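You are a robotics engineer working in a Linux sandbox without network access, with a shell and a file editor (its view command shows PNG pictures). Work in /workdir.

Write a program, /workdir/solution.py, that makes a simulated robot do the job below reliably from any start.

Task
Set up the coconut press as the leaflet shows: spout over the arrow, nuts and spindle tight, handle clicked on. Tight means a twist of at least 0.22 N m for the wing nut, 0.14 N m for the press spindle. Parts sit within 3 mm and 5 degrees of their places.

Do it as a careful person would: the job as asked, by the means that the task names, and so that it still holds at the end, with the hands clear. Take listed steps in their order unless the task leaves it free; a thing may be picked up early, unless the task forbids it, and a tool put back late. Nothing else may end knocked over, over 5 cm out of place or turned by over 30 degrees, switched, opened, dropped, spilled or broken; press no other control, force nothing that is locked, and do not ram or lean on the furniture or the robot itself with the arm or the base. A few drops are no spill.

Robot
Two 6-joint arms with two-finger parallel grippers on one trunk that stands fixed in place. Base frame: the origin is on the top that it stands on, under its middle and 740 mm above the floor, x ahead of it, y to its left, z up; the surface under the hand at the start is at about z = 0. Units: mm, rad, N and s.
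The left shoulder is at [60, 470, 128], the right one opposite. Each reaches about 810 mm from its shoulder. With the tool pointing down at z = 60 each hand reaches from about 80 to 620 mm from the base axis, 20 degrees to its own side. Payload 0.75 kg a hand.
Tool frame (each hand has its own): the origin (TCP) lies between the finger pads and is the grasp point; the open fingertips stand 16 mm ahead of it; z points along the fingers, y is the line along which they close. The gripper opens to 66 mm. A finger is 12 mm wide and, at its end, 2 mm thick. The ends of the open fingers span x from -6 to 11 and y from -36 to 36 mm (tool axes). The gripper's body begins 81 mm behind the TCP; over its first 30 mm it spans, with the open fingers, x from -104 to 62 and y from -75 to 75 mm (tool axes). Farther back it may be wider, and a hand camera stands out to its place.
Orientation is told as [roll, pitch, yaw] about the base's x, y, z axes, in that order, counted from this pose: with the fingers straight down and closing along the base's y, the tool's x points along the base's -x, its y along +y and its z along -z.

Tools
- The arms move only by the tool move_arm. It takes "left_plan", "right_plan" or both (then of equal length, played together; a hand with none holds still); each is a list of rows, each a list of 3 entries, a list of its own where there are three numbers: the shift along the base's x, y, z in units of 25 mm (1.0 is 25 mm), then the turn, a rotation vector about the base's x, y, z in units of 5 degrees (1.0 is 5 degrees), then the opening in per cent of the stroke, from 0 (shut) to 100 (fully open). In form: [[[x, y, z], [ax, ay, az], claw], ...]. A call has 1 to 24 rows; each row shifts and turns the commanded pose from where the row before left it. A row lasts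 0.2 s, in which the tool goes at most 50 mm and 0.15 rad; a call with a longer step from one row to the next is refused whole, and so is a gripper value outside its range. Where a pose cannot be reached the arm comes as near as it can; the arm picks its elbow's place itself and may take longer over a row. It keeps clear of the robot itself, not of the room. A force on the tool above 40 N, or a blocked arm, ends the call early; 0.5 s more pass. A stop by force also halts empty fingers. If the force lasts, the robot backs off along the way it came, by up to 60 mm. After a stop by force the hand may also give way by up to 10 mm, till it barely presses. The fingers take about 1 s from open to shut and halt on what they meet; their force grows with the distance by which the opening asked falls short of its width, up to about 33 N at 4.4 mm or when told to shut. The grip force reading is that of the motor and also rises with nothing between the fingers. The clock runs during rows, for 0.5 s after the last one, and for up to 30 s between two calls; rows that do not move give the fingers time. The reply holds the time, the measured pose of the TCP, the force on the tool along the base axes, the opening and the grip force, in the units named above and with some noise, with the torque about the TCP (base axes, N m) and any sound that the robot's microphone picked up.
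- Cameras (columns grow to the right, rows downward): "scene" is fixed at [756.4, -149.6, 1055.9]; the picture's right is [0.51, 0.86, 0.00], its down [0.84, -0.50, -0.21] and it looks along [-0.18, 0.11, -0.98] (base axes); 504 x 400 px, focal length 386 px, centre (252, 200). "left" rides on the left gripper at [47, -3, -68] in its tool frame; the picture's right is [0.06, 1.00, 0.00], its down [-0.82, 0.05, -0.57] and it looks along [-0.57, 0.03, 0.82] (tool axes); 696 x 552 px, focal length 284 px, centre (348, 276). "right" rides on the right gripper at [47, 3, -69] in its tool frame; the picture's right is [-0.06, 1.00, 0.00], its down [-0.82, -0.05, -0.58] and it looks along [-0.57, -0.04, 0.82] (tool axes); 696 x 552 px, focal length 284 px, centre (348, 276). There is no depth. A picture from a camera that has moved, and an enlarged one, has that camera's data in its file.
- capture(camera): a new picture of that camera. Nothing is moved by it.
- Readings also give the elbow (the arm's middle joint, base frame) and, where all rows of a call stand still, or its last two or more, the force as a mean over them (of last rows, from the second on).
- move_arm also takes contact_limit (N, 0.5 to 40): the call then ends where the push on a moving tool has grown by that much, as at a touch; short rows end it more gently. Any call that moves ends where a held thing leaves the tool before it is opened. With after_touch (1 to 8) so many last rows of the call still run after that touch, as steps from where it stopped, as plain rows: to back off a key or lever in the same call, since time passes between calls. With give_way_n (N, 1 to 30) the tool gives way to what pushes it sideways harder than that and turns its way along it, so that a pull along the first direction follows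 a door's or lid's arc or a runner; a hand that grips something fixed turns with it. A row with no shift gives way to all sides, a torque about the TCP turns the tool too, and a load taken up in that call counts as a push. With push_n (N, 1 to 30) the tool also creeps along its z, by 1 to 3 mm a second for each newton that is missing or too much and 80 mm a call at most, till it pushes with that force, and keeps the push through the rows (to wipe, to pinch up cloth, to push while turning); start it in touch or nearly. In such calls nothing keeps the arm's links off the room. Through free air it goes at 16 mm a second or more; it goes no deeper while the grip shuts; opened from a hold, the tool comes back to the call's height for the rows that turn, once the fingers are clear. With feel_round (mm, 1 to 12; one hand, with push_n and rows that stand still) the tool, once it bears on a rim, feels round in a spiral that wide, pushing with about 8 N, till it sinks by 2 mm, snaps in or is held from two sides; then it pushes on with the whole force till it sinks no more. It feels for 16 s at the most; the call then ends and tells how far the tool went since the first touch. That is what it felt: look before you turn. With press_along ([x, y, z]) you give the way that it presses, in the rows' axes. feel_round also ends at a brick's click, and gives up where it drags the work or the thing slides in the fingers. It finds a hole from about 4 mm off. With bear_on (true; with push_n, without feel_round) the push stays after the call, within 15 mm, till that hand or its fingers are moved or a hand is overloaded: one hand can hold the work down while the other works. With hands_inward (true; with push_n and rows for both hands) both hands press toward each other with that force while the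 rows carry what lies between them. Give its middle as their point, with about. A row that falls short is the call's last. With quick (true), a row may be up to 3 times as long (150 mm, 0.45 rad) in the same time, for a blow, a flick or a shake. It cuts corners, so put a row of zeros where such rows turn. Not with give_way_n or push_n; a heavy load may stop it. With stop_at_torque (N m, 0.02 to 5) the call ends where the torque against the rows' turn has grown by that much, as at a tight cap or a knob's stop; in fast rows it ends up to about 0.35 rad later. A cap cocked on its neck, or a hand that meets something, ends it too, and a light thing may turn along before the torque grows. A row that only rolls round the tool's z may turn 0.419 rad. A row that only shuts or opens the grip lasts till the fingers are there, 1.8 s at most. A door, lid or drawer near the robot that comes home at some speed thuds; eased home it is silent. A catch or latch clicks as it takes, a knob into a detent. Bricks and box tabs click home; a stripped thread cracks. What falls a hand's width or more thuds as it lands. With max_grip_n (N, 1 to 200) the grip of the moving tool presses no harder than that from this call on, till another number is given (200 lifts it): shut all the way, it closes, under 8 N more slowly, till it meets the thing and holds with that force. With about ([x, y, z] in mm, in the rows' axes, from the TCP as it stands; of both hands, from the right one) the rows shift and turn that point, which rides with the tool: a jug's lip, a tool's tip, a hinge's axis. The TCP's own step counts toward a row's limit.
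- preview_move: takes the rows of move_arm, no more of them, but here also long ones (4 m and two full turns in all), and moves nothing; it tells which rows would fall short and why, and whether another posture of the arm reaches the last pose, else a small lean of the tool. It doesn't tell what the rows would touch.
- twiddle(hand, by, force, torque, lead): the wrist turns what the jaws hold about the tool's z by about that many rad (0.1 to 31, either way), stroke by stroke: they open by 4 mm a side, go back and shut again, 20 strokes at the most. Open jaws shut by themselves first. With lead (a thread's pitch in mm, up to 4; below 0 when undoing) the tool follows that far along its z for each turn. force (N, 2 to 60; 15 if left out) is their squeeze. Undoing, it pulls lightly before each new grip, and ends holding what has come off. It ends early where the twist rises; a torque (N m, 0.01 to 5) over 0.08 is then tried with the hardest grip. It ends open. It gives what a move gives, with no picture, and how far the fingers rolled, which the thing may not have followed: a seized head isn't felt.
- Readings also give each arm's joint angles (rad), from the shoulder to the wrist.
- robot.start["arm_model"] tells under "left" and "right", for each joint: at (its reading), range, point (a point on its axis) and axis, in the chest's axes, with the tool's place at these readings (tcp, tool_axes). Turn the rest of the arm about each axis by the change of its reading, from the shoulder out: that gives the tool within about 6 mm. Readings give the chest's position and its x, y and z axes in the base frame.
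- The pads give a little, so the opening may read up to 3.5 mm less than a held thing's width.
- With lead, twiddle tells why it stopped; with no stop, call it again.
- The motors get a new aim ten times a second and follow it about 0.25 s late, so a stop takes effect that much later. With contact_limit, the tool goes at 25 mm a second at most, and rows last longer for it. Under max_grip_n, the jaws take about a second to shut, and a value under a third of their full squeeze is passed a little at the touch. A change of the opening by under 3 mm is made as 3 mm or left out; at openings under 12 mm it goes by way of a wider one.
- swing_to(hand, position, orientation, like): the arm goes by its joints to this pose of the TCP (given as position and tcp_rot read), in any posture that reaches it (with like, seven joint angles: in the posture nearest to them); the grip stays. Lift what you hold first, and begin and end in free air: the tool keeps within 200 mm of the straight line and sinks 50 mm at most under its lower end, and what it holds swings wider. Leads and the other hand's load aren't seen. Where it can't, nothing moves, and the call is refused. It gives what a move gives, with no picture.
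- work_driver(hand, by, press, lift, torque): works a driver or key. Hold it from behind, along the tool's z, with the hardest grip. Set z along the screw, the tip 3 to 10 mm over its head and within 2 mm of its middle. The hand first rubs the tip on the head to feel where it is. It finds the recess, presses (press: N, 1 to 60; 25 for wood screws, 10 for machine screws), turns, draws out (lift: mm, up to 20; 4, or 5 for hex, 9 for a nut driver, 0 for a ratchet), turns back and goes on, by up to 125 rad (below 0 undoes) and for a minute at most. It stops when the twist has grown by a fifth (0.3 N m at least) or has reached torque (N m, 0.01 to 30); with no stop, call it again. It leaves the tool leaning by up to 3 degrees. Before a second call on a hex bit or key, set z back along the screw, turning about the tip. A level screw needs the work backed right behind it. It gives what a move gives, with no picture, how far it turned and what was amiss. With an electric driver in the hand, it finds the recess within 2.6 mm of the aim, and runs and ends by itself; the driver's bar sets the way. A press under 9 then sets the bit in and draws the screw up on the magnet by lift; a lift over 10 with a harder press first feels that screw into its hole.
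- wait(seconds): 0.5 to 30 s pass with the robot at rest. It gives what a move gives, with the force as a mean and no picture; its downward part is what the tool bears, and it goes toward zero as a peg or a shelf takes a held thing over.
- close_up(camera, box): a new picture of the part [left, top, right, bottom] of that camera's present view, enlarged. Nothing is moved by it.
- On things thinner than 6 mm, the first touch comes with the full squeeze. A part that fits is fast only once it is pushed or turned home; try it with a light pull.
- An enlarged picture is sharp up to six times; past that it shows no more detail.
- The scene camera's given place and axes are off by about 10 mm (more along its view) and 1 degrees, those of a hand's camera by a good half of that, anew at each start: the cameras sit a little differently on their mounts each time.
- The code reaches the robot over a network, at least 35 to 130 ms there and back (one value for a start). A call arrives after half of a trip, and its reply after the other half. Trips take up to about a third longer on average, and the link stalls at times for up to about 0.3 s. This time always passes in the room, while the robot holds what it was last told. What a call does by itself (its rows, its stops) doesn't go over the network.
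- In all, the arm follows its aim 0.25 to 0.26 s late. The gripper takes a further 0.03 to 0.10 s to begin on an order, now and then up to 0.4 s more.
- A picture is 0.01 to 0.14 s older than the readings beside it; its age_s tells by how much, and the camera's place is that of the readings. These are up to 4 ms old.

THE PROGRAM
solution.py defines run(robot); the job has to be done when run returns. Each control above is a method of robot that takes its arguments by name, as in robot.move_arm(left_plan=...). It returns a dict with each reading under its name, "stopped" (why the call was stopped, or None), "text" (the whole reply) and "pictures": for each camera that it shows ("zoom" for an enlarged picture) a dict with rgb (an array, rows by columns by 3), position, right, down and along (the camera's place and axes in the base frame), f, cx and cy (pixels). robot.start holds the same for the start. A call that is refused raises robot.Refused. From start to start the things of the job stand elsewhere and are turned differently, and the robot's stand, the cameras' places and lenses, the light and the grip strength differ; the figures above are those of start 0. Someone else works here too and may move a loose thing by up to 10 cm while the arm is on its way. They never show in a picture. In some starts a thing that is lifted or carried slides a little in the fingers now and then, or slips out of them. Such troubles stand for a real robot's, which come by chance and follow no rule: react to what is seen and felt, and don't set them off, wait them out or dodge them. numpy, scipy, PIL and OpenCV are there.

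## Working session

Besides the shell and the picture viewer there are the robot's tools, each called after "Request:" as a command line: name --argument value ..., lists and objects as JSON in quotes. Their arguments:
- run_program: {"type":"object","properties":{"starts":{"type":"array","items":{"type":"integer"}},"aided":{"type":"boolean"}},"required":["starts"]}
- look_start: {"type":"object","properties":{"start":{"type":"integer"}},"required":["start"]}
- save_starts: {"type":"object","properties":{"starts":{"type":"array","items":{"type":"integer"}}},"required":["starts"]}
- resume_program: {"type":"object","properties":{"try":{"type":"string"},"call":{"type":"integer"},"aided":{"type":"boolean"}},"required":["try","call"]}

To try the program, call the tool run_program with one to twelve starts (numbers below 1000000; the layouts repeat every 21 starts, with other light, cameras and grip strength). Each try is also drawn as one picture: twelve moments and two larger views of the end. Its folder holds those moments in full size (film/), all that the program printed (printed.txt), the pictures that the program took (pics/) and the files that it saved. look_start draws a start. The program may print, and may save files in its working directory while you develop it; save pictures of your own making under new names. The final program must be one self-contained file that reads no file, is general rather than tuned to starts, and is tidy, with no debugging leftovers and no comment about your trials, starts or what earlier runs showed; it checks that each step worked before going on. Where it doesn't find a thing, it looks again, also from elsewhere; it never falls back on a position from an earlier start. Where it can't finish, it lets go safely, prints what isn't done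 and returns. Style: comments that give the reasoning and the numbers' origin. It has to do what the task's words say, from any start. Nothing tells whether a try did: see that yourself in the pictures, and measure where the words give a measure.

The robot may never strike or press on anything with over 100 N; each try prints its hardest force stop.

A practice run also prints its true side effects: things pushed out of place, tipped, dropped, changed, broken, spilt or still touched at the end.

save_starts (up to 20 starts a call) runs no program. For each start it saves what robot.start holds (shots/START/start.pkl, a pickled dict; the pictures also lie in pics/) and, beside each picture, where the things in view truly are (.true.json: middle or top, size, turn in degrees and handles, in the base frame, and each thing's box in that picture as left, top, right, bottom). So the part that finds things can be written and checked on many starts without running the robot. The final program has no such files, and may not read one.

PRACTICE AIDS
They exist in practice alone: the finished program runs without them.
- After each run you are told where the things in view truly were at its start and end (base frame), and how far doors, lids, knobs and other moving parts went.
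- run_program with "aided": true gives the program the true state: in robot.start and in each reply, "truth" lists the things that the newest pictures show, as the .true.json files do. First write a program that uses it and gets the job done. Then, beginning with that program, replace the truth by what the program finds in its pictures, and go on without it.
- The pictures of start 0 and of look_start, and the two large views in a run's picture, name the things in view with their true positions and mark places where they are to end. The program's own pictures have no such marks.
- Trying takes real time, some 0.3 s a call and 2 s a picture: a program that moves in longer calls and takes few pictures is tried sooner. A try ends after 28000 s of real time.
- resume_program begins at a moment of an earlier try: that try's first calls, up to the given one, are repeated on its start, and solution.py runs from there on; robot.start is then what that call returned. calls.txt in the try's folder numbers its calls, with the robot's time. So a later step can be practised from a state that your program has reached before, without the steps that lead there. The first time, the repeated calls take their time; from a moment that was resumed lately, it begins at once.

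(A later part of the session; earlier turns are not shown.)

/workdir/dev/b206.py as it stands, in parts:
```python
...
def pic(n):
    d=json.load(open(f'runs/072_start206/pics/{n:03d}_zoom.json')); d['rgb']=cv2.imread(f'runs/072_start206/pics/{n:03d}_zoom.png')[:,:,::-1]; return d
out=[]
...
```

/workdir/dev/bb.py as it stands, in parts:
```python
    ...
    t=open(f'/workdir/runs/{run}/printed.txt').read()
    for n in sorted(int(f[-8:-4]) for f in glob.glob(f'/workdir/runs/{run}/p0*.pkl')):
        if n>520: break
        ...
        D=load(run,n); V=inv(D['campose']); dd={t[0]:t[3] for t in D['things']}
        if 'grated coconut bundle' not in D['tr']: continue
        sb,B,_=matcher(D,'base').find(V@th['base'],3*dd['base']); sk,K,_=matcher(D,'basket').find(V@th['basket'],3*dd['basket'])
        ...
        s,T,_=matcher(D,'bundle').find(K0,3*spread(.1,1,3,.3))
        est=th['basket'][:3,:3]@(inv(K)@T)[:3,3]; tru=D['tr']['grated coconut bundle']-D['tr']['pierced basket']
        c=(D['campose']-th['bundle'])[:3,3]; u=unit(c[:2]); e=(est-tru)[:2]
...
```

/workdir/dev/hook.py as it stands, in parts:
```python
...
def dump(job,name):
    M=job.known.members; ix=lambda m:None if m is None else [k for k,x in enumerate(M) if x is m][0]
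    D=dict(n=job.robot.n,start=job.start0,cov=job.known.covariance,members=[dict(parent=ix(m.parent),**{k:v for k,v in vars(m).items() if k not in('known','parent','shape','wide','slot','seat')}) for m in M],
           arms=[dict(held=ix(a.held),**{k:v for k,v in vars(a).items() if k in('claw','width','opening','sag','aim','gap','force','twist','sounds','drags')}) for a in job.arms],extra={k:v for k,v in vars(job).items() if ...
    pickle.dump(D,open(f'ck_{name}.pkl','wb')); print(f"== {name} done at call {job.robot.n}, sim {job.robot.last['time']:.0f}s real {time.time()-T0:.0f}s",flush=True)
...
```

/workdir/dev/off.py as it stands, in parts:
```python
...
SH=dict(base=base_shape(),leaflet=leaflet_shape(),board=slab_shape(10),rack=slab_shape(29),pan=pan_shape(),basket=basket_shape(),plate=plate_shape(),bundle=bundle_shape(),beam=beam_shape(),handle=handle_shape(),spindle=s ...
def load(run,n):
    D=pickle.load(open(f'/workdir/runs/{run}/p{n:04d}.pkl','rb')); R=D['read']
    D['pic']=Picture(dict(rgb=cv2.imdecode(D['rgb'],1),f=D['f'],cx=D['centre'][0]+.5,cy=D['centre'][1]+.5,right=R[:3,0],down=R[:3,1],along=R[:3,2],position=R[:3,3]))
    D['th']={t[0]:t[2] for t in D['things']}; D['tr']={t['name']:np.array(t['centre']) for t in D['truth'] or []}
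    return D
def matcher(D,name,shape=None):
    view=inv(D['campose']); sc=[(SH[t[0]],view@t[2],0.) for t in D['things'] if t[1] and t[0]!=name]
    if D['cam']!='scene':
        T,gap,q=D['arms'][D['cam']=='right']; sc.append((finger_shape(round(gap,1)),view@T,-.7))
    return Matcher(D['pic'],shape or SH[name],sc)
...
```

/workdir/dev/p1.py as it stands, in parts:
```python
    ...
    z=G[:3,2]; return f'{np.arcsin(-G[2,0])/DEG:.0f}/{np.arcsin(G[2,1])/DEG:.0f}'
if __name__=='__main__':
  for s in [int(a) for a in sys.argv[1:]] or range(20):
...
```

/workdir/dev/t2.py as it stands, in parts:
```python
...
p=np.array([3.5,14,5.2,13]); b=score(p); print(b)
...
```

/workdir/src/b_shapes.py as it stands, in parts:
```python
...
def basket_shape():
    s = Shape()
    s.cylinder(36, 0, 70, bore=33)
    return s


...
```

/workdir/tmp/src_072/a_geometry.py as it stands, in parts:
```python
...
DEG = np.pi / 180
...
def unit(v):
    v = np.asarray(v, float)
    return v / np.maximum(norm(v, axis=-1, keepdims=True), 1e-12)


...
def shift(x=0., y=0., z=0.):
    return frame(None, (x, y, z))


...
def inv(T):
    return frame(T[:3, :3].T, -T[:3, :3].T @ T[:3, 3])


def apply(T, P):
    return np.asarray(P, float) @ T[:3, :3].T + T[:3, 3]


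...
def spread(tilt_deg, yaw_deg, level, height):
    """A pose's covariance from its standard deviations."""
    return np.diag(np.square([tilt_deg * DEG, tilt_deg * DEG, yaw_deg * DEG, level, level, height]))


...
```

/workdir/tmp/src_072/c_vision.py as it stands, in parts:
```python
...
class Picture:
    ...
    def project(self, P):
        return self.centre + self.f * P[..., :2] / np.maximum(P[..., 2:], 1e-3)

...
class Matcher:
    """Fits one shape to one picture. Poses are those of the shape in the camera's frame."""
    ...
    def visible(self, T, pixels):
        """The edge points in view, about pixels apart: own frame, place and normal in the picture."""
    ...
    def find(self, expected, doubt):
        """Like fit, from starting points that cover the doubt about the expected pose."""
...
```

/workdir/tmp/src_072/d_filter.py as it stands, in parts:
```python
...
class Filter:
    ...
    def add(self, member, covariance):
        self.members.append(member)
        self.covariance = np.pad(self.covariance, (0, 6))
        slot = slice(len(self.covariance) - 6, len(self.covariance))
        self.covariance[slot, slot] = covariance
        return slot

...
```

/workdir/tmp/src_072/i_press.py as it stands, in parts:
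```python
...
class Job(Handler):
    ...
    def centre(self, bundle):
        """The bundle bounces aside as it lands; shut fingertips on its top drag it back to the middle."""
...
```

```bash
cd /workdir && grep -n "sees bundle\|drag \[\|centred" runs/071_start1032/printed.txt runs/066_start56/printed.txt | cut -c1-170; python - <<'E'
import cv2,numpy as np
fs=['066_start56/o0231','071_start1032/o0197','071_start1032/o0212','071_start1032/o0262']
out=[(255*(cv2.imread(f'runs/{f}.jpg')/255.)**.5).astype(np.uint8) for f in fs]
cv2.imwrite('tmp/m.png',np.vstack([np.hstack(out[:2]),np.hstack(out[2:])]))
E
```

```text
runs/071_start1032/printed.txt:39:   [156] right sees bundle 0.71 n163 moved [ 0.5 -1.1  0. ] [ 0.3 -0.3  4.8] err [1.8 2.8 0.1] yaw 0.0 tilt 0.8/0
runs/071_start1032/printed.txt:40:   [162] right sees bundle 0.71 n102 moved [-0.   1.4  0. ] [-1.   0.1 -1.2] err [1.6 2.4 0.5] yaw 0.0 tilt 0.7/0
runs/071_start1032/printed.txt:45:   [175] right sees bundle 0.63 n97 moved [ 2.  -5.5 -0. ] [4.9 2.2 0.5] err [-3.6  3.1  1.2] yaw 0.0 tilt 1.3/0
runs/071_start1032/printed.txt:47:   [180] right sees bundle 0.63 n96 moved [-2.3 -3.8 -0. ] [ 3.2 -1.7 -0.5] err [-2.8  3.4  2. ] yaw 0.0 tilt 1.0/1
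runs/071_start1032/printed.txt:50:   [197] right sees bundle 0.47 n101 moved [ 0. -0.  0.] [-5.5 -1.7 -1.3] err [-1.8  3.  -0.6] yaw 0.0 tilt 0.0/0
runs/071_start1032/printed.txt:51:   drag [-1.1  4.2] TRUE rel [ 0. -5. 50.] yaw 17.0 tilt 0
runs/071_start1032/printed.txt:52:   [212] right sees bundle 0.38 n109 moved [ 0. -0. -0.] [ 6.3 -5.9 -0.7] err [ 1.1  9.9 -0.5] yaw 0.0 tilt 0.0/0
runs/071_start1032/printed.txt:53:   drag [-5.8 -6.3] TRUE rel [ 1. -2. 50.] yaw 17.0 tilt 0
runs/071_start1032/printed.txt:54:   [243] right sees bundle 0.43 n105 moved [0. 0. 0.] [-0.7  0.2 -6.1] err [ 0.5  7.1 -0.8] yaw 0.0 tilt 0.0/0
runs/071_start1032/printed.txt:58:   drag [ 0.  -1.2] TRUE rel [-4. -5. 50.] yaw 16.0 tilt 0
runs/071_start1032/printed.txt:59:   [262] right sees bundle 0.35 n121 moved [-0.1  0.1 -0. ] [-5.2 -1.  -1. ] err [ 1.6  3.4 -0.6] yaw 0.0 tilt 0.0/0
runs/071_start1032/printed.txt:62:   drag [-0.8  4.6] TRUE rel [-4. -5. 50.] yaw 16.0 tilt 0
runs/071_start1032/printed.txt:63:   [281] right sees bundle 0.53 n77 moved [0.1 0.  0. ] [-2.9  3.9  0.1] err [-2.3  2.7 -0.5] yaw 0.0 tilt 0.0/0
runs/071_start1032/printed.txt:65:   drag [2.8 1.6] TRUE rel [-4. -2. 50.] yaw 16.0 tilt 0
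runs/071_start1032/printed.txt:66:   [293] right sees bundle 0.45 n112 moved [-0.  0. -0.] [0.8 0.7 0.3] err [-2.6  2.7 -0.5] yaw 0.0 tilt 0.0/0
runs/071_start1032/printed.txt:67:   drag [ 0.3 -1.4] TRUE rel [-1.  1. 50.] yaw 16.0 tilt 0
runs/071_start1032/printed.txt:68:   [307] right sees bundle 0.38 n138 moved [-0.  0. -0.] [0.2 1.3 0.9] err [-2.1  3.2 -0.5] yaw 0.0 tilt 0.0/0
runs/071_start1032/printed.txt:69:   centred tilt 0.0 yaw 0.0 off 1.1 h 0.1 xy [0.5 1. ]  TRUE rel [-2.  0. 50.] yaw 17.0 tilt 0
runs/066_start56/printed.txt:33:   [157] right sees bundle 0.66 n135 moved [-0.2 -0.8 -0. ] [ 1.5 -3.7  0.7] err [ 5.4 -0.3 -0.3] yaw 0.0 tilt 0.1/0
runs/066_start56/printed.txt:35:   [167] right sees bundle 0.66 n85 moved [ 0.5 -0.7 -0.1] [ 1.3 -0.2 -1.6] err [ 5.2 -1.5  2.7] yaw 0.0 tilt 1.0/2
runs/066_start56/printed.txt:38:   [170] right sees bundle 0.73 n82 moved [ 0.9  1.4 -0.1] [-0.3  0.1 -2. ] err [ 6.1 -0.1  1.4] yaw 0.0 tilt 0.7/3
runs/066_start56/printed.txt:40:   [176] right sees bundle 0.65 n84 moved [-1.8 -1.6 -0.1] [ 2.1 -2.2 -0.2] err [ 5.7 -1.1  0.5] yaw 0.0 tilt 0.4/2
runs/066_start56/printed.txt:42:   [180] right sees bundle 0.66 n81 moved [-1.9  0.5 -0. ] [ 1.2 -2.3  0.7] err [ 6.4 -0.9  0.4] yaw 0.0 tilt 1.5/3
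runs/066_start56/printed.txt:44:   [182] right sees bundle 0.67 n84 moved [-1.6  0.2 -0. ] [ 1.2 -2.   0.9] err [ 7.2 -0.4  1.1] yaw 0.0 tilt 1.2/3
runs/066_start56/printed.txt:47:   [194] right sees bundle 0.29 n95 NO moved [-0.  0.  0.] [ 1.6  1.  -1.3] err [ 9.6 -0.7 -0.5] yaw 0.0 tilt 0.0/0
runs/066_start56/printed.txt:51:   [205] left sees bundle 0.71 n146 moved [-8.9 -5.8  0.1] [ 11.7 -14.9  -6.7] err [1.4 1.8 3.2] yaw 0.0 tilt 11.5/0
runs/066_start56/printed.txt:53:   [210] left sees bundle 0.41 n129 moved [-0.2 -0.2  0.1] [-3.8  2.1 -6.6] err [ 7.1 -2.3 -0.8] yaw 0.0 tilt 0.0/0
runs/066_start56/printed.txt:57:   drag [0.4 2.3] TRUE rel [-3.  0. 50.] yaw -138.0 tilt 0
runs/066_start56/printed.txt:58:   [231] left sees bundle 0.46 n96 moved [ 0.  0. -0.] [ 3.   1.2 -2.5] err [ 8.2 -0.6 -0.7] yaw 0.0 tilt 0.0/0
runs/066_start56/printed.txt:62:   drag [ 2.  -2.3] TRUE rel [-5.  4. 50.] yaw -138.0 tilt 0
runs/066_start56/printed.txt:63:   [251] left sees bundle 0.36 n99 moved [ 0.  0. -0.] [-0.3 -0.1  0.1] err [ 6.6 -0.2 -0.5] yaw 0.0 tilt 0.0/0
runs/066_start56/printed.txt:65:   centred tilt 0.0 yaw 0.0 off 0.8 h -0.3 xy [-0.1  0.8]  TRUE rel [-2.  1. 50.] yaw -138.0 tilt 0
```

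View /workdir/tmp/m.png

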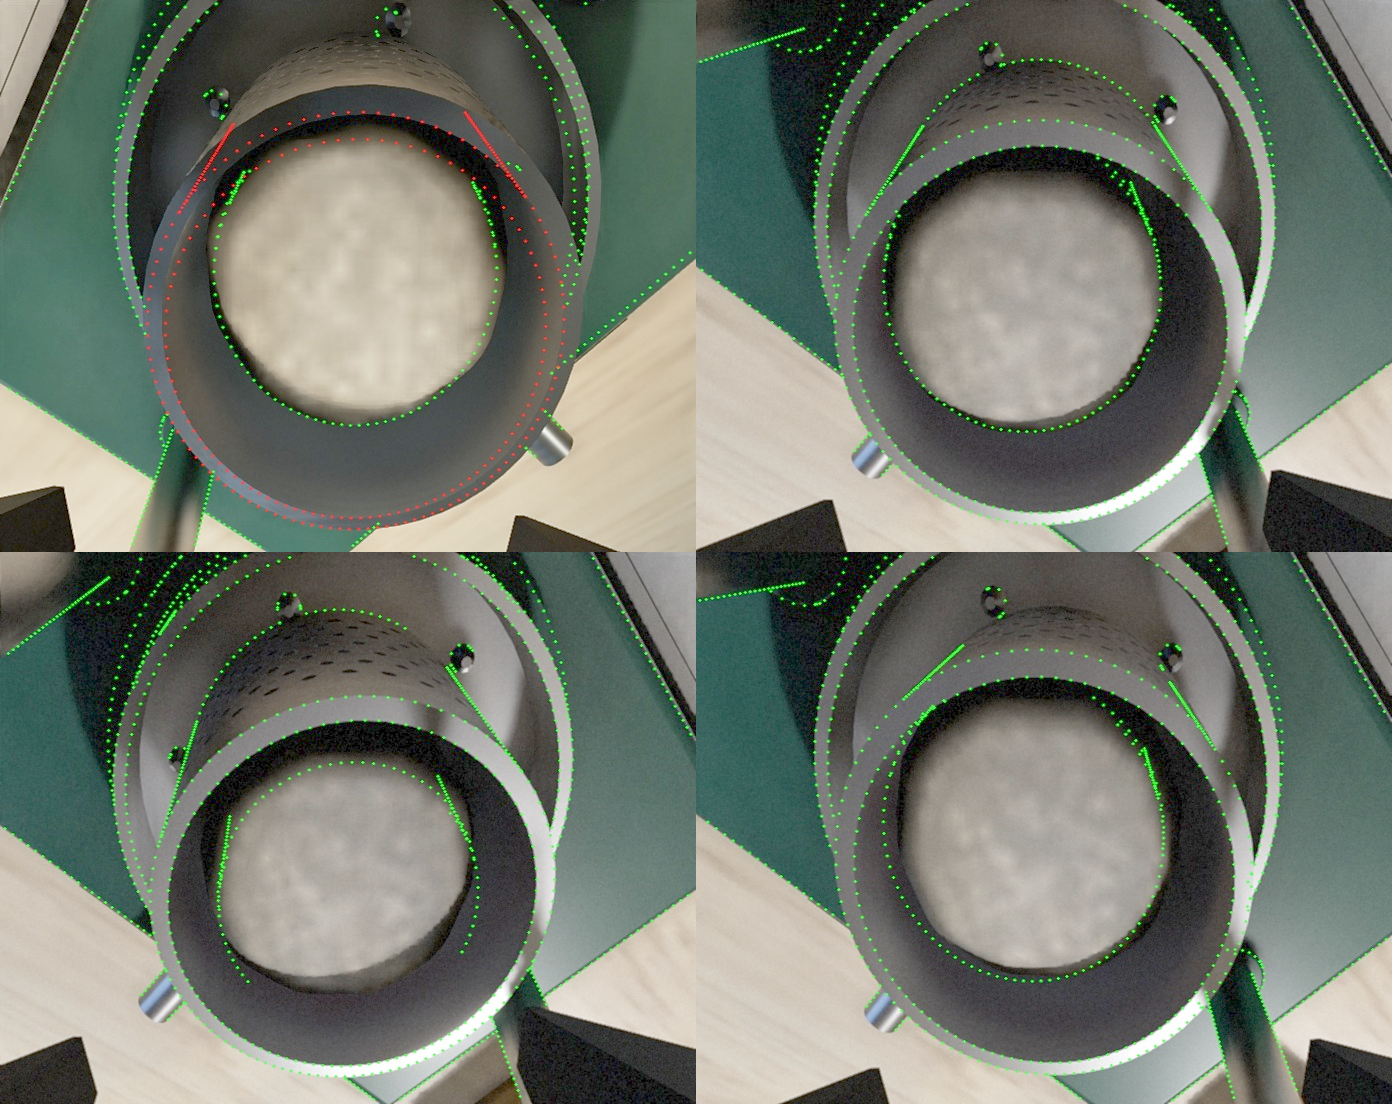

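```bash
cd /workdir && cat > dev/bd.py <<'E'
from off import *
import os,re
data=[]
for run in sorted(os.listdir('/workdir/runs')):
    if run[:3] not in sys.argv[1:]: continue
    for n in sorted(int(f[-8:-4]) for f in glob.glob(f'/workdir/runs/{run}/p0*.pkl')):
        if n>620: break
        D=pickle.load(open(f'/workdir/runs/{run}/p{n:04d}.pkl','rb')); th={t[0]:t[2] for t in D['things']}
        if D['cam']=='scene' or norm((inv(th['base'])@th['bundle'])[:2,3])>1e-6: continue
        D=load(run,n); V=inv(D['campose']); dd={t[0]:t[3] for t in D['things']}
        if 'grated coconut bundle' not in D['tr']: continue
        sk,K,_=matcher(D,'basket').find(V@th['basket'],3*dd['basket'])
        K0=K@inv(th['basket'])@th['bundle']; p=D['pic']; p.cache={}
        tru=th['bundle'][:3,:3].T@(D['tr']['grated coconut bundle']-D['tr']['pierced basket'])
        data.append(dict(run=run,n=n,pic=dict(rgb=p.rgb,f=p.f,cx=p.centre[0]+.5,cy=p.centre[1]+.5,right=p.read[:3,0],down=p.read[:3,1],along=p.read[:3,2],position=p.read[:3,3]),K=K,K0=K0,tru=tru[:2]+(inv(K0)@K)[:2,3],tilt=[t['tilt'] for t in D['truth'] if 'bundle' in t['name']][0]))
d=json.load(open('/workdir/runs/072_start206/pics/324_zoom.json')); d['rgb']=cv2.imread('/workdir/runs/072_start206/pics/324_zoom.png')[:,:,::-1].copy(); p=Picture(d)
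K=Matcher(p,basket_shape()).find(inv(p.read)@shift(370,34,22),spread(5.,.1,15.,15.))[1]
data.append(dict(run='072_start206',n=324,pic=d,K=K,K0=K,tru=np.array([-2.,-4]),tilt=0))
pickle.dump(data,open('/workdir/tmp/bundle_data.pkl','wb')); print(len(data))
ims=[];seen=set()
for d in data:
    if d['run'] in seen: continue
    seen.add(d['run']); p=Picture(d['pic']); g=np.stack(np.meshgrid(np.linspace(-40,40,150),np.linspace(-40,40,150)),-1)
    uv=p.project(apply(d['K0'],np.dstack([g,52+0*g[...,0]]).reshape(-1,3))).reshape(150,150,2).astype(np.float32)
    im=cv2.remap((255*(p.rgb[:,:,::-1]/255.)**.6).astype(np.uint8),uv,None,cv2.INTER_LINEAR); cv2.putText(im,d['run'][9:],(2,12),0,.45,(0,255,255),1); ims.append(im)
ims+=[0*ims[0]]*(-len(ims)%10)
cv2.imwrite('/workdir/tmp/m.png',np.vstack([np.hstack(ims[i:i+10]) for i in range(0,len(ims),10)]))
E
cd dev && python bd.py 060 061 062 066 067 069 070 071 076
```

```text
262
```

View /workdir/tmp/m.png

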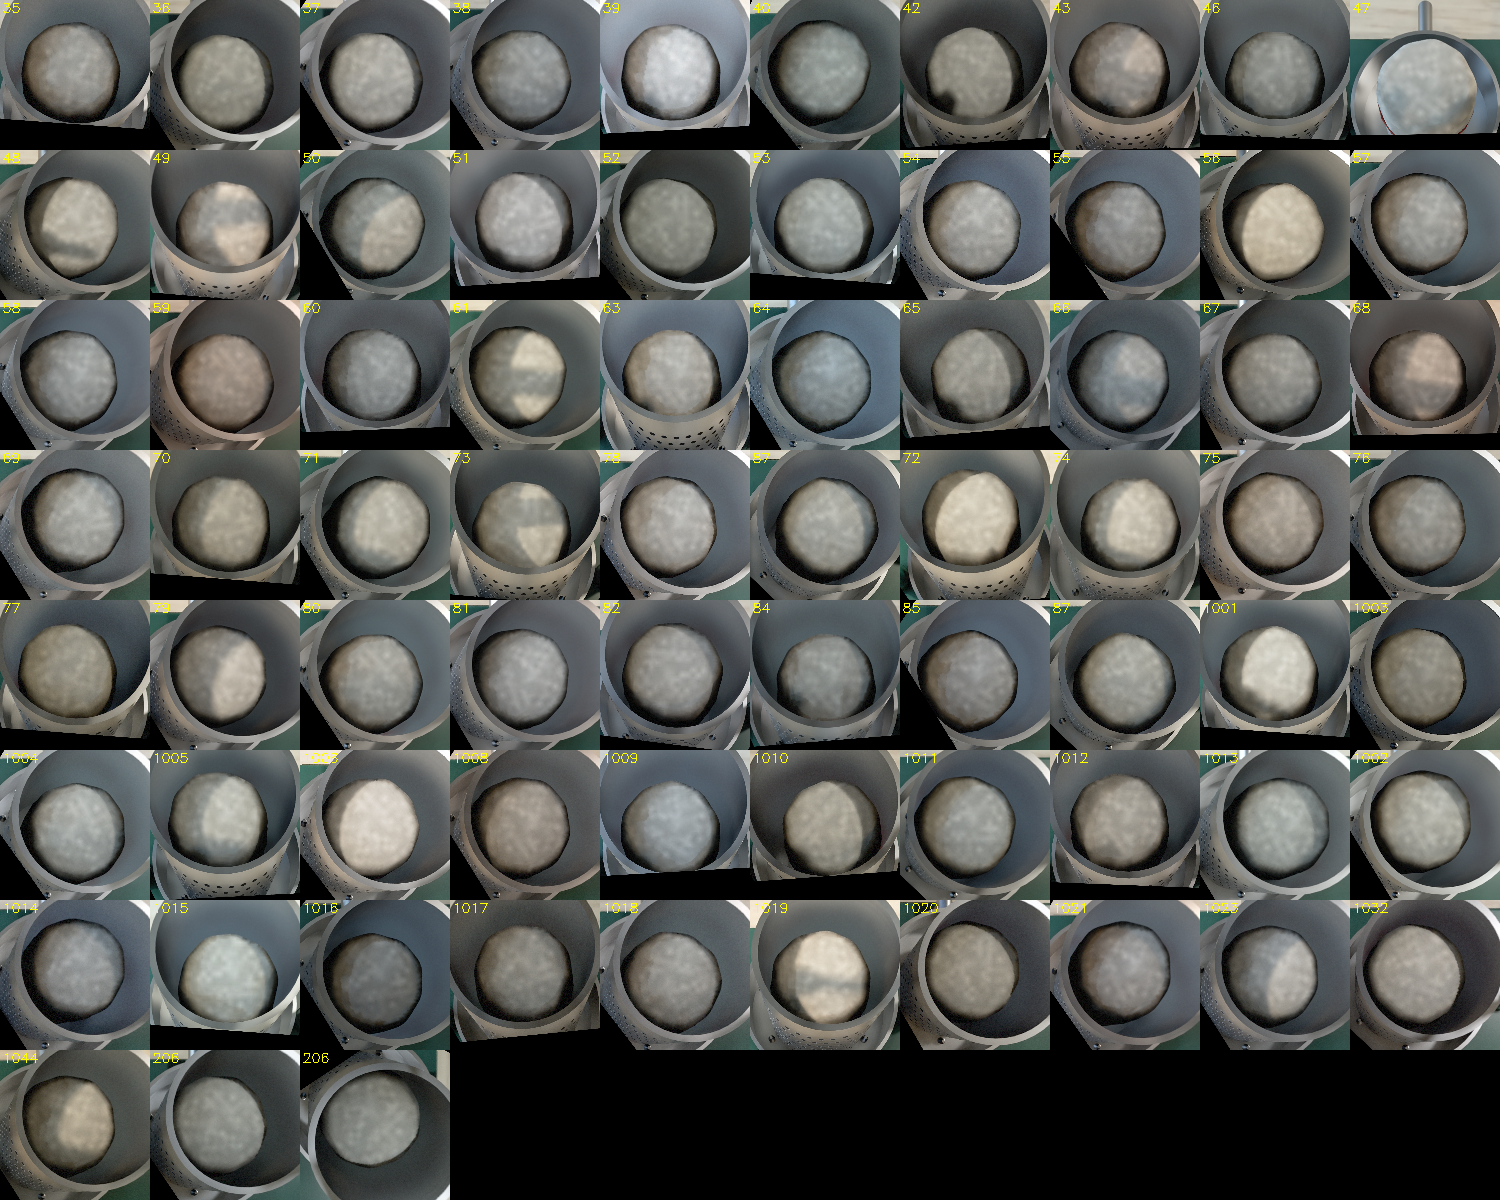

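```bash
cd /workdir && grep -n "Mishap\|==\|ALL" runs/061_start47/printed.txt | head -12; cat > dev/be.py <<'E'
from off import *
data=[d for d in pickle.load(open('/workdir/tmp/bundle_data.pkl','rb')) if d['run']!='061_start47']
np.set_printoptions(precision=2)
def old(d,p):
    m=Matcher(p,SH['bundle'],[(SH['basket'],d['K'],0.)])
    s,T,_=m.find(d['K0'],3*spread(.1,1,3,.3)); return s,(inv(d['K0'])@T)[:2,3]
def new(d,p,w=1.,soft=.15,back=.2,R=7):
    m=Matcher(p,SH['bundle'],[(SH['basket'],d['K'],0.)]); T=d['K0']
    P=m.visible(T,3)[0]; out=unit(P*(1,1,0)); keep=out@unit(inv(T)[:3,3]*(1,1,0))<back; P,out=P[keep],out[keep]
    ways=np.array([(x,y,0) for x in np.arange(-R,R+.1,.25) for y in np.arange(-R,R+.1,.25) if np.hypot(x,y)<R])
    grey=cv2.GaussianBlur(p.log.mean(2),(0,0),1.)
    a,b=(cv2.remap(grey,p.project(apply(T,P+s*out+ways[:,None])).astype(np.float32),None,cv2.INTER_LINEAR) for s in(w,-w))
    sc=F((a-b)/soft).mean(1); k=sc.argmax(); return sc[k],ways[k,:2]
def ev(f,show=False,**k):
    rows=[]
    for d in data:
        p=d.setdefault('P',None) or Picture(d['pic']); d['P']=p
        s,est=f(d,p,**k); u=unit(inv(d['K0'])[:2,3]); e=est-d['tru']; p.cache={}
        rows.append((s,e@u,u[0]*e[1]-u[1]*e[0]))
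        if show and norm(e)>2.3: print('  ',d['run'],d['n'],f'{s:.2f}',est,d['tru'],d['tilt'])
    R=np.array(rows); print(f.__name__,k,'mean',R.mean(0),'sd',R.std(0),'min',R.min(0),'max',R.max(0))
if __name__=='__main__':
    ev(old,True)
    for F in (np.tanh,lambda x:np.clip(x,0,1)):
        for w in(.3,.5,1.):
            for back in(.2,.6): ev(new,w=w,back=back)
E
cd dev && python be.py
```

```text
10:== 0prep done at call 82, sim 182s real 205s
27:== 1pan done at call 157, sim 284s real 338s
33:Mishap: the right arm was stopped in row 14 (right hand): the held thing left the tool; the commanded pose is now the measured one.
43:== topbasket done at call 204, sim 356s real 415s
49:Mishap: the basket is out of reach.
55:Mishap: the basket is out of reach.
61:Mishap: the basket is out of reach.
67:Mishap: the basket is out of reach.
73:Mishap: the basket is out of reach.
81:== topbundle done at call 331, sim 750s real 1392s
90:Mishap: the right arm was stopped in row 6 (right hand): the held thing left the tool; the commanded pose is now the measured one.
110:Mishap: the right arm was stopped in row 1 (right hand): the force on the tool passed its limit at 42 N (the readings are from after the stop); the commanded pose is now the measured one.
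   066_start56 210 0.27 [-4.17  0.73] [0.56 3.66] 0
   066_start56 231 0.29 [2.38 0.46] [2.53 3.43] 0
   071_start1032 197 0.30 [-4.96 -4.31] [-4.45 -0.09] 0
   071_start1032 212 0.38 [ 5.7  -5.09] [-1.49 -0.97] 0
   071_start1032 243 0.33 [ 0.24 -4.61] [-5.6  0.9] 0
   071_start1032 262 0.36 [-6.36 -2.98] [-5.6  0.9] 0
old {} mean [ 0.56 -0.03  0.05] sd [0.06 1.1  0.53] min [ 0.27 -8.24 -2.14] max [0.67 1.62 3.33]
new {'w': 0.3, 'back': 0.2} mean [ 0.51 -1.4   0.01] sd [0.2  0.67 0.48] min [ 0.05 -3.17 -3.27] max [ 0.87 -0.09  1.22]
new {'w': 0.3, 'back': 0.6} mean [ 0.43 -1.19  0.05] sd [0.14 0.75 0.57] min [ 0.11 -4.45 -1.35] max [0.7  0.37 5.97]
new {'w': 0.5, 'back': 0.2} mean [ 0.61 -1.49  0.05] sd [0.23 0.7  0.44] min [ 0.04 -3.42 -1.55] max [ 0.97 -0.11  1.2 ]
new {'w': 0.5, 'back': 0.6} mean [ 0.54 -1.27  0.05] sd [0.17 0.77 0.57] min [ 0.15 -4.45 -1.47] max [0.85 0.3  5.97]
new {'w': 1.0, 'back': 0.2} mean [ 0.66 -2.09  0.06] sd [0.25 1.   0.78] min [-0.03 -9.56 -6.3 ] max [ 0.99 -0.42  5.94]
new {'w': 1.0, 'back': 0.6} mean [ 0.67 -1.73  0.04] sd [0.2  0.86 0.59] min [ 0.13 -5.16 -1.59] max [ 0.98 -0.16  5.92]
new {'w': 0.3, 'back': 0.2} mean [ 0.62 -1.15  0.01] sd [0.16 0.56 0.44] min [ 0.27 -2.59 -1.34] max [0.93 0.23 1.22]
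new {'w': 0.3, 'back': 0.6} mean [ 0.55 -0.65  0.01] sd [0.11 0.82 0.44] min [ 0.27 -2.35 -1.24] max [0.77 2.57 1.51]
new {'w': 0.5, 'back': 0.2} mean [ 0.71 -1.26  0.03] sd [0.18 0.58 0.43] min [ 0.31 -2.6  -1.34] max [1.   0.12 1.06]
new {'w': 0.5, 'back': 0.6} mean [ 0.66 -0.85  0.01] sd [0.13 0.78 0.44] min [ 0.29 -2.78 -1.02] max [0.92 2.73 1.26]
new {'w': 1.0, 'back': 0.2} mean [ 0.76 -1.78  0.06] sd [0.19 0.67 0.5 ] min [ 0.31 -3.95 -1.2 ] max [ 1.   -0.42  1.4 ]
new {'w': 1.0, 'back': 0.6} mean [ 0.77 -1.42 -0.  ] sd [0.15 0.79 0.48] min [ 0.38 -3.95 -1.39] max [1.   1.05 1.27]
```

```bash
cd /workdir/dev && cat > be2.py <<'E'
import be
from be import *
def new(d,p,r0=0.,r1=1.5,soft=.15,back=.2,R=7,valley=0,r2=-2):
    m=Matcher(p,SH['bundle'],[(SH['basket'],d['K'],0.)]); T=d['K0']
    P=m.visible(T,3)[0]; out=unit(P*(1,1,0)); keep=out@unit(inv(T)[:3,3]*(1,1,0))<back; P,out=P[keep],out[keep]
    ways=np.array([(x,y,0) for x in np.arange(-R,R+.1,.25) for y in np.arange(-R,R+.1,.25) if np.hypot(x,y)<R])
    grey=cv2.GaussianBlur(p.log.mean(2),(0,0),1.)
    a,b,c=(cv2.remap(grey,p.project(apply(T,P+s*out+ways[:,None])).astype(np.float32),None,cv2.INTER_LINEAR) for s in(r1,r0,r2))
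    sc=(np.clip((a-b)/soft,0,1)+valley*np.clip((c-b)/soft,0,1)).mean(1)/(1+valley); k=sc.argmax(); return sc[k],ways[k,:2]
if __name__=='__main__':
  for r0,r1 in((0,1.),(.3,1.),(.3,1.5),(.6,1.5),(0,2)):
    for back in(.2,.5):
        for valley in(0,1): ev(new,r0=r0,r1=r1,back=back,valley=valley)
E
python be2.py
```

```text
new {'r0': 0, 'r1': 1.0, 'back': 0.2, 'valley': 0} mean [ 0.63 -0.59  0.02] sd [0.17 0.59 0.49] min [ 0.31 -2.47 -1.85] max [0.96 0.82 1.21]
new {'r0': 0, 'r1': 1.0, 'back': 0.2, 'valley': 1} mean [ 0.71 -0.48 -0.01] sd [0.09 0.62 0.54] min [ 0.53 -2.72 -2.04] max [0.91 0.82 1.35]
new {'r0': 0, 'r1': 1.0, 'back': 0.5, 'valley': 0} mean [ 0.68 -0.67  0.03] sd [0.16 0.54 0.47] min [ 0.32 -2.11 -2.77] max [0.97 0.82 1.16]
new {'r0': 0, 'r1': 1.0, 'back': 0.5, 'valley': 1} mean [ 0.63 -0.63  0.02] sd [0.07 0.59 0.5 ] min [ 0.47 -2.47 -2.77] max [0.8  0.71 1.16]
new {'r0': 0.3, 'r1': 1.0, 'back': 0.2, 'valley': 0} mean [ 0.52 -0.27  0.02] sd [0.14 0.68 0.58] min [ 0.25 -2.53 -2.02] max [0.82 1.2  1.5 ]
new {'r0': 0.3, 'r1': 1.0, 'back': 0.2, 'valley': 1} mean [ 0.64 -0.13  0.  ] sd [0.07 0.68 0.65] min [ 0.5  -2.26 -2.02] max [0.82 1.22 1.46]
new {'r0': 0.3, 'r1': 1.0, 'back': 0.5, 'valley': 0} mean [ 0.54 -0.47  0.02] sd [0.13 0.65 0.51] min [ 0.25 -3.35 -1.52] max [0.84 2.61 1.37]
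new {'r0': 0.3, 'r1': 1.0, 'back': 0.5, 'valley': 1} mean [ 0.54 -0.34  0.05] sd [0.06 0.7  0.64] min [ 0.41 -2.53 -2.58] max [0.74 1.54 1.46]
new {'r0': 0.3, 'r1': 1.5, 'back': 0.2, 'valley': 0} mean [ 0.58 -0.16  0.06] sd [0.15 0.68 0.66] min [ 0.28 -2.22 -2.21] max [0.88 1.41 1.95]
new {'r0': 0.3, 'r1': 1.5, 'back': 0.2, 'valley': 1} mean [ 0.68 -0.06 -0.  ] sd [0.08 0.73 0.72] min [ 0.51 -2.22 -2.21] max [0.86 1.39 1.73]
new {'r0': 0.3, 'r1': 1.5, 'back': 0.5, 'valley': 0} mean [ 0.59 -0.39  0.04] sd [0.13 0.7  0.57] min [ 0.28 -3.03 -1.59] max [0.87 1.56 1.42]
new {'r0': 0.3, 'r1': 1.5, 'back': 0.5, 'valley': 1} mean [ 0.57 -0.32  0.14] sd [0.06 0.72 0.72] min [ 0.44 -2.64 -1.74] max [0.76 1.56 1.52]
new {'r0': 0.6, 'r1': 1.5, 'back': 0.2, 'valley': 0} mean [ 0.5  -0.05  0.23] sd [0.12 0.84 0.84] min [ 0.25 -3.05 -2.37] max [0.75 1.97 1.98]
new {'r0': 0.6, 'r1': 1.5, 'back': 0.2, 'valley': 1} mean [0.62 0.1  0.15] sd [0.07 0.86 0.88] min [ 0.49 -2.19 -2.37] max [0.83 2.11 2.01]
new {'r0': 0.6, 'r1': 1.5, 'back': 0.5, 'valley': 0} mean [ 0.5  -0.28  0.27] sd [0.1  0.82 0.88] min [ 0.26 -4.23 -2.25] max [0.69 2.   2.27]
new {'r0': 0.6, 'r1': 1.5, 'back': 0.5, 'valley': 1} mean [ 0.52 -0.19  0.33] sd [0.05 0.8  1.  ] min [ 0.42 -2.84 -1.94] max [0.74 2.99 1.81]
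new {'r0': 0, 'r1': 2, 'back': 0.2, 'valley': 0} mean [ 0.66 -0.46  0.02] sd [0.17 0.64 0.53] min [ 0.31 -2.65 -2.04] max [0.99 1.43 1.51]
new {'r0': 0, 'r1': 2, 'back': 0.2, 'valley': 1} mean [ 0.74 -0.33 -0.01] sd [0.09 0.64 0.57] min [ 0.53 -2.47 -2.23] max [0.96 1.11 1.46]
new {'r0': 0, 'r1': 2, 'back': 0.5, 'valley': 0} mean [ 0.71 -0.59  0.05] sd [0.15 0.69 0.48] min [ 0.35 -2.78 -1.2 ] max [0.99 1.7  1.21]
new {'r0': 0, 'r1': 2, 'back': 0.5, 'valley': 1} mean [ 0.65 -0.56  0.03] sd [0.07 0.65 0.54] min [ 0.5  -2.64 -1.45] max [0.82 1.37 1.4 ]
```

```bash
cd /workdir/dev && cat > be3.py <<'E'
from be import *
def new(d,p,r=28,z=49,w=.4,soft=.15,span=100,R=7):
    T=d['K0']; eye=inv(T)[:3,3]
    a=np.arctan2(-eye[1],-eye[0])+np.arange(-span,span+1,2)*DEG; out=np.c_[np.cos(a),np.sin(a),0*a]
    ways=np.array([(x,y,z) for x in np.arange(-R,R+.1,.25) for y in np.arange(-R,R+.1,.25) if np.hypot(x,y)<R])
    grey=cv2.GaussianBlur(p.log.mean(2),(0,0),1.)
    a,b=(cv2.remap(grey,p.project(apply(T,(r+s)*out+ways[:,None])).astype(np.float32),None,cv2.INTER_LINEAR) for s in(w,-w))
    sc=np.clip((a-b)/soft,0,1).mean(1); k=sc.argmax(); return sc[k],ways[k,:2]
if __name__=='__main__':
  for r in(27.5,28,28.5):
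    for z in(48,49.5,51):
        for span in(100,115): ev(new,r=r,z=z,span=span)
E
python be3.py
```

```text
new {'r': 27.5, 'z': 48, 'span': 100} mean [ 0.66 -2.24 -0.  ] sd [0.17 0.73 0.44] min [ 0.31 -3.93 -1.2 ] max [ 0.99 -0.42  1.26]
new {'r': 27.5, 'z': 48, 'span': 115} mean [ 0.61 -2.19 -0.  ] sd [0.15 0.76 0.46] min [ 0.29 -3.93 -1.21] max [0.91 0.73 1.26]
new {'r': 27.5, 'z': 49.5, 'span': 100} mean [ 0.63 -0.79 -0.  ] sd [0.17 0.66 0.45] min [ 0.28 -2.97 -1.5 ] max [0.94 1.36 1.17]
new {'r': 27.5, 'z': 49.5, 'span': 115} mean [ 0.63 -0.71  0.01] sd [0.16 0.65 0.43] min [ 0.28 -2.34 -1.5 ] max [0.93 1.24 1.17]
new {'r': 27.5, 'z': 51, 'span': 100} mean [0.56 0.57 0.01] sd [0.15 0.7  0.58] min [ 0.27 -1.73 -1.8 ] max [0.83 3.36 1.6 ]
new {'r': 27.5, 'z': 51, 'span': 115} mean [0.58 0.56 0.01] sd [0.15 0.66 0.5 ] min [ 0.28 -1.73 -1.8 ] max [0.85 3.36 1.34]
new {'r': 28, 'z': 48, 'span': 100} mean [ 0.6  -1.5  -0.02] sd [0.16 0.77 0.48] min [ 0.28 -3.97 -1.69] max [0.88 0.15 1.24]
new {'r': 28, 'z': 48, 'span': 115} mean [ 0.62 -1.44  0.02] sd [0.16 0.75 0.44] min [ 0.29 -3.52 -1.69] max [0.88 0.15 1.2 ]
new {'r': 28, 'z': 49.5, 'span': 100} mean [ 0.53 -0.17  0.07] sd [0.14 0.8  0.64] min [ 0.25 -2.68 -1.99] max [0.81 2.58 1.54]
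new {'r': 28, 'z': 49.5, 'span': 115} mean [ 0.54 -0.16  0.01] sd [0.14 0.75 0.57] min [ 0.28 -2.68 -1.99] max [0.81 1.76 1.54]
new {'r': 28, 'z': 51, 'span': 100} mean [0.48 0.79 0.29] sd [0.13 0.95 0.97] min [ 0.24 -1.58 -2.3 ] max [0.69 3.74 2.34]
new {'r': 28, 'z': 51, 'span': 115} mean [0.47 0.86 0.2 ] sd [0.12 0.82 0.93] min [ 0.26 -1.46 -2.3 ] max [0.69 3.32 2.07]
new {'r': 28.5, 'z': 48, 'span': 100} mean [ 0.5  -1.02  0.18] sd [0.13 0.94 0.77] min [ 0.26 -3.76 -2.21] max [0.77 1.37 2.09]
new {'r': 28.5, 'z': 48, 'span': 115} mean [ 0.51 -0.92  0.06] sd [0.12 0.87 0.66] min [ 0.28 -3.73 -2.21] max [0.74 1.23 1.49]
new {'r': 28.5, 'z': 49.5, 'span': 100} mean [ 0.47 -0.07  0.33] sd [0.12 0.98 1.06] min [ 0.22 -2.58 -2.51] max [0.68 2.97 2.3 ]
new {'r': 28.5, 'z': 49.5, 'span': 115} mean [ 0.46 -0.02  0.32] sd [0.11 0.91 0.99] min [ 0.25 -2.58 -2.32] max [0.68 2.46 2.17]
new {'r': 28.5, 'z': 51, 'span': 100} mean [0.45 0.91 0.48] sd [0.11 0.83 1.3 ] min [ 0.2  -1.25 -2.65] max [0.66 4.95 2.64]
new {'r': 28.5, 'z': 51, 'span': 115} mean [0.45 0.97 0.43] sd [0.1  0.76 1.29] min [ 0.25 -1.25 -2.65] max [0.66 3.17 2.55]
```

```bash
cd /workdir/dev && cat > be4.py <<'E'
from be3 import *
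def both(d,p,sd=.5,**k):
    s,e=new(d,p,**k)
    m=Matcher(p,SH['bundle'],[(SH['basket'],d['K'],0.)])
    s,T,_=m.find(d['K0']@shift(*e),3*spread(.1,1,sd,.3)); return s,(inv(d['K0'])@T)[:2,3]
for r,z in((26,52),(26.5,51.5),(27,51),(27.3,50.6)):
    for w in(.3,.5): ev(new,r=r,z=z,span=110,w=w)
for soft in(.08,.3): ev(new,r=27.3,z=50.6,span=110,soft=soft)
ev(both,True,r=27.3,z=50.6,span=110)
ev(both,True,sd=1.,r=27.3,z=50.6,span=110)
E
python be4.py
```

```text
new {'r': 26, 'z': 52, 'span': 110, 'w': 0.3} mean [ 0.5  -0.52 -0.01] sd [0.13 0.6  0.55] min [ 0.21 -1.85 -1.54] max [0.76 1.62 1.51]
new {'r': 26, 'z': 52, 'span': 110, 'w': 0.5} mean [ 0.58 -0.63 -0.03] sd [0.14 0.55 0.53] min [ 0.25 -1.95 -1.61] max [0.87 1.56 1.31]
new {'r': 26.5, 'z': 51.5, 'span': 110, 'w': 0.3} mean [ 0.57 -0.29 -0.02] sd [0.15 0.53 0.46] min [ 0.26 -1.55 -1.22] max [0.9  1.15 1.18]
new {'r': 26.5, 'z': 51.5, 'span': 110, 'w': 0.5} mean [ 0.65 -0.42 -0.02] sd [0.16 0.51 0.46] min [ 0.31 -1.61 -1.1 ] max [0.96 1.   1.18]
new {'r': 27, 'z': 51, 'span': 110, 'w': 0.3} mean [ 0.59  0.02 -0.  ] sd [0.16 0.57 0.44] min [ 0.26 -1.61 -1.29] max [0.91 2.08 1.15]
new {'r': 27, 'z': 51, 'span': 110, 'w': 0.5} mean [ 0.69 -0.12  0.02] sd [0.17 0.56 0.44] min [ 0.31 -1.55 -1.29] max [1.   1.59 1.17]
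new {'r': 27.3, 'z': 50.6, 'span': 110, 'w': 0.3} mean [0.58 0.07 0.03] sd [0.16 0.63 0.46] min [ 0.26 -1.88 -1.45] max [0.85 1.64 1.15]
new {'r': 27.3, 'z': 50.6, 'span': 110, 'w': 0.5} mean [ 0.68 -0.08  0.01] sd [0.17 0.58 0.43] min [ 0.31 -1.59 -1.64] max [0.98 1.42 1.07]
new {'r': 27.3, 'z': 50.6, 'span': 110, 'soft': 0.08} mean [ 0.71 -0.15  0.01] sd [0.16 0.61 0.43] min [ 0.35 -1.97 -1.64] max [0.97 1.34 1.07]
new {'r': 27.3, 'z': 50.6, 'span': 110, 'soft': 0.3} mean [0.51 0.11 0.03] sd [0.16 0.64 0.44] min [ 0.17 -1.88 -1.26] max [0.83 2.08 1.15]
both {'r': 27.3, 'z': 50.6, 'span': 110} mean [0.56 0.14 0.03] sd [0.05 0.58 0.42] min [ 0.37 -1.62 -1.23] max [0.68 1.51 1.1 ]
both {'sd': 1.0, 'r': 27.3, 'z': 50.6, 'span': 110} mean [0.56 0.15 0.03] sd [0.05 0.66 0.42] min [ 0.37 -1.84 -1.22] max [0.68 1.6  1.1 ]
```

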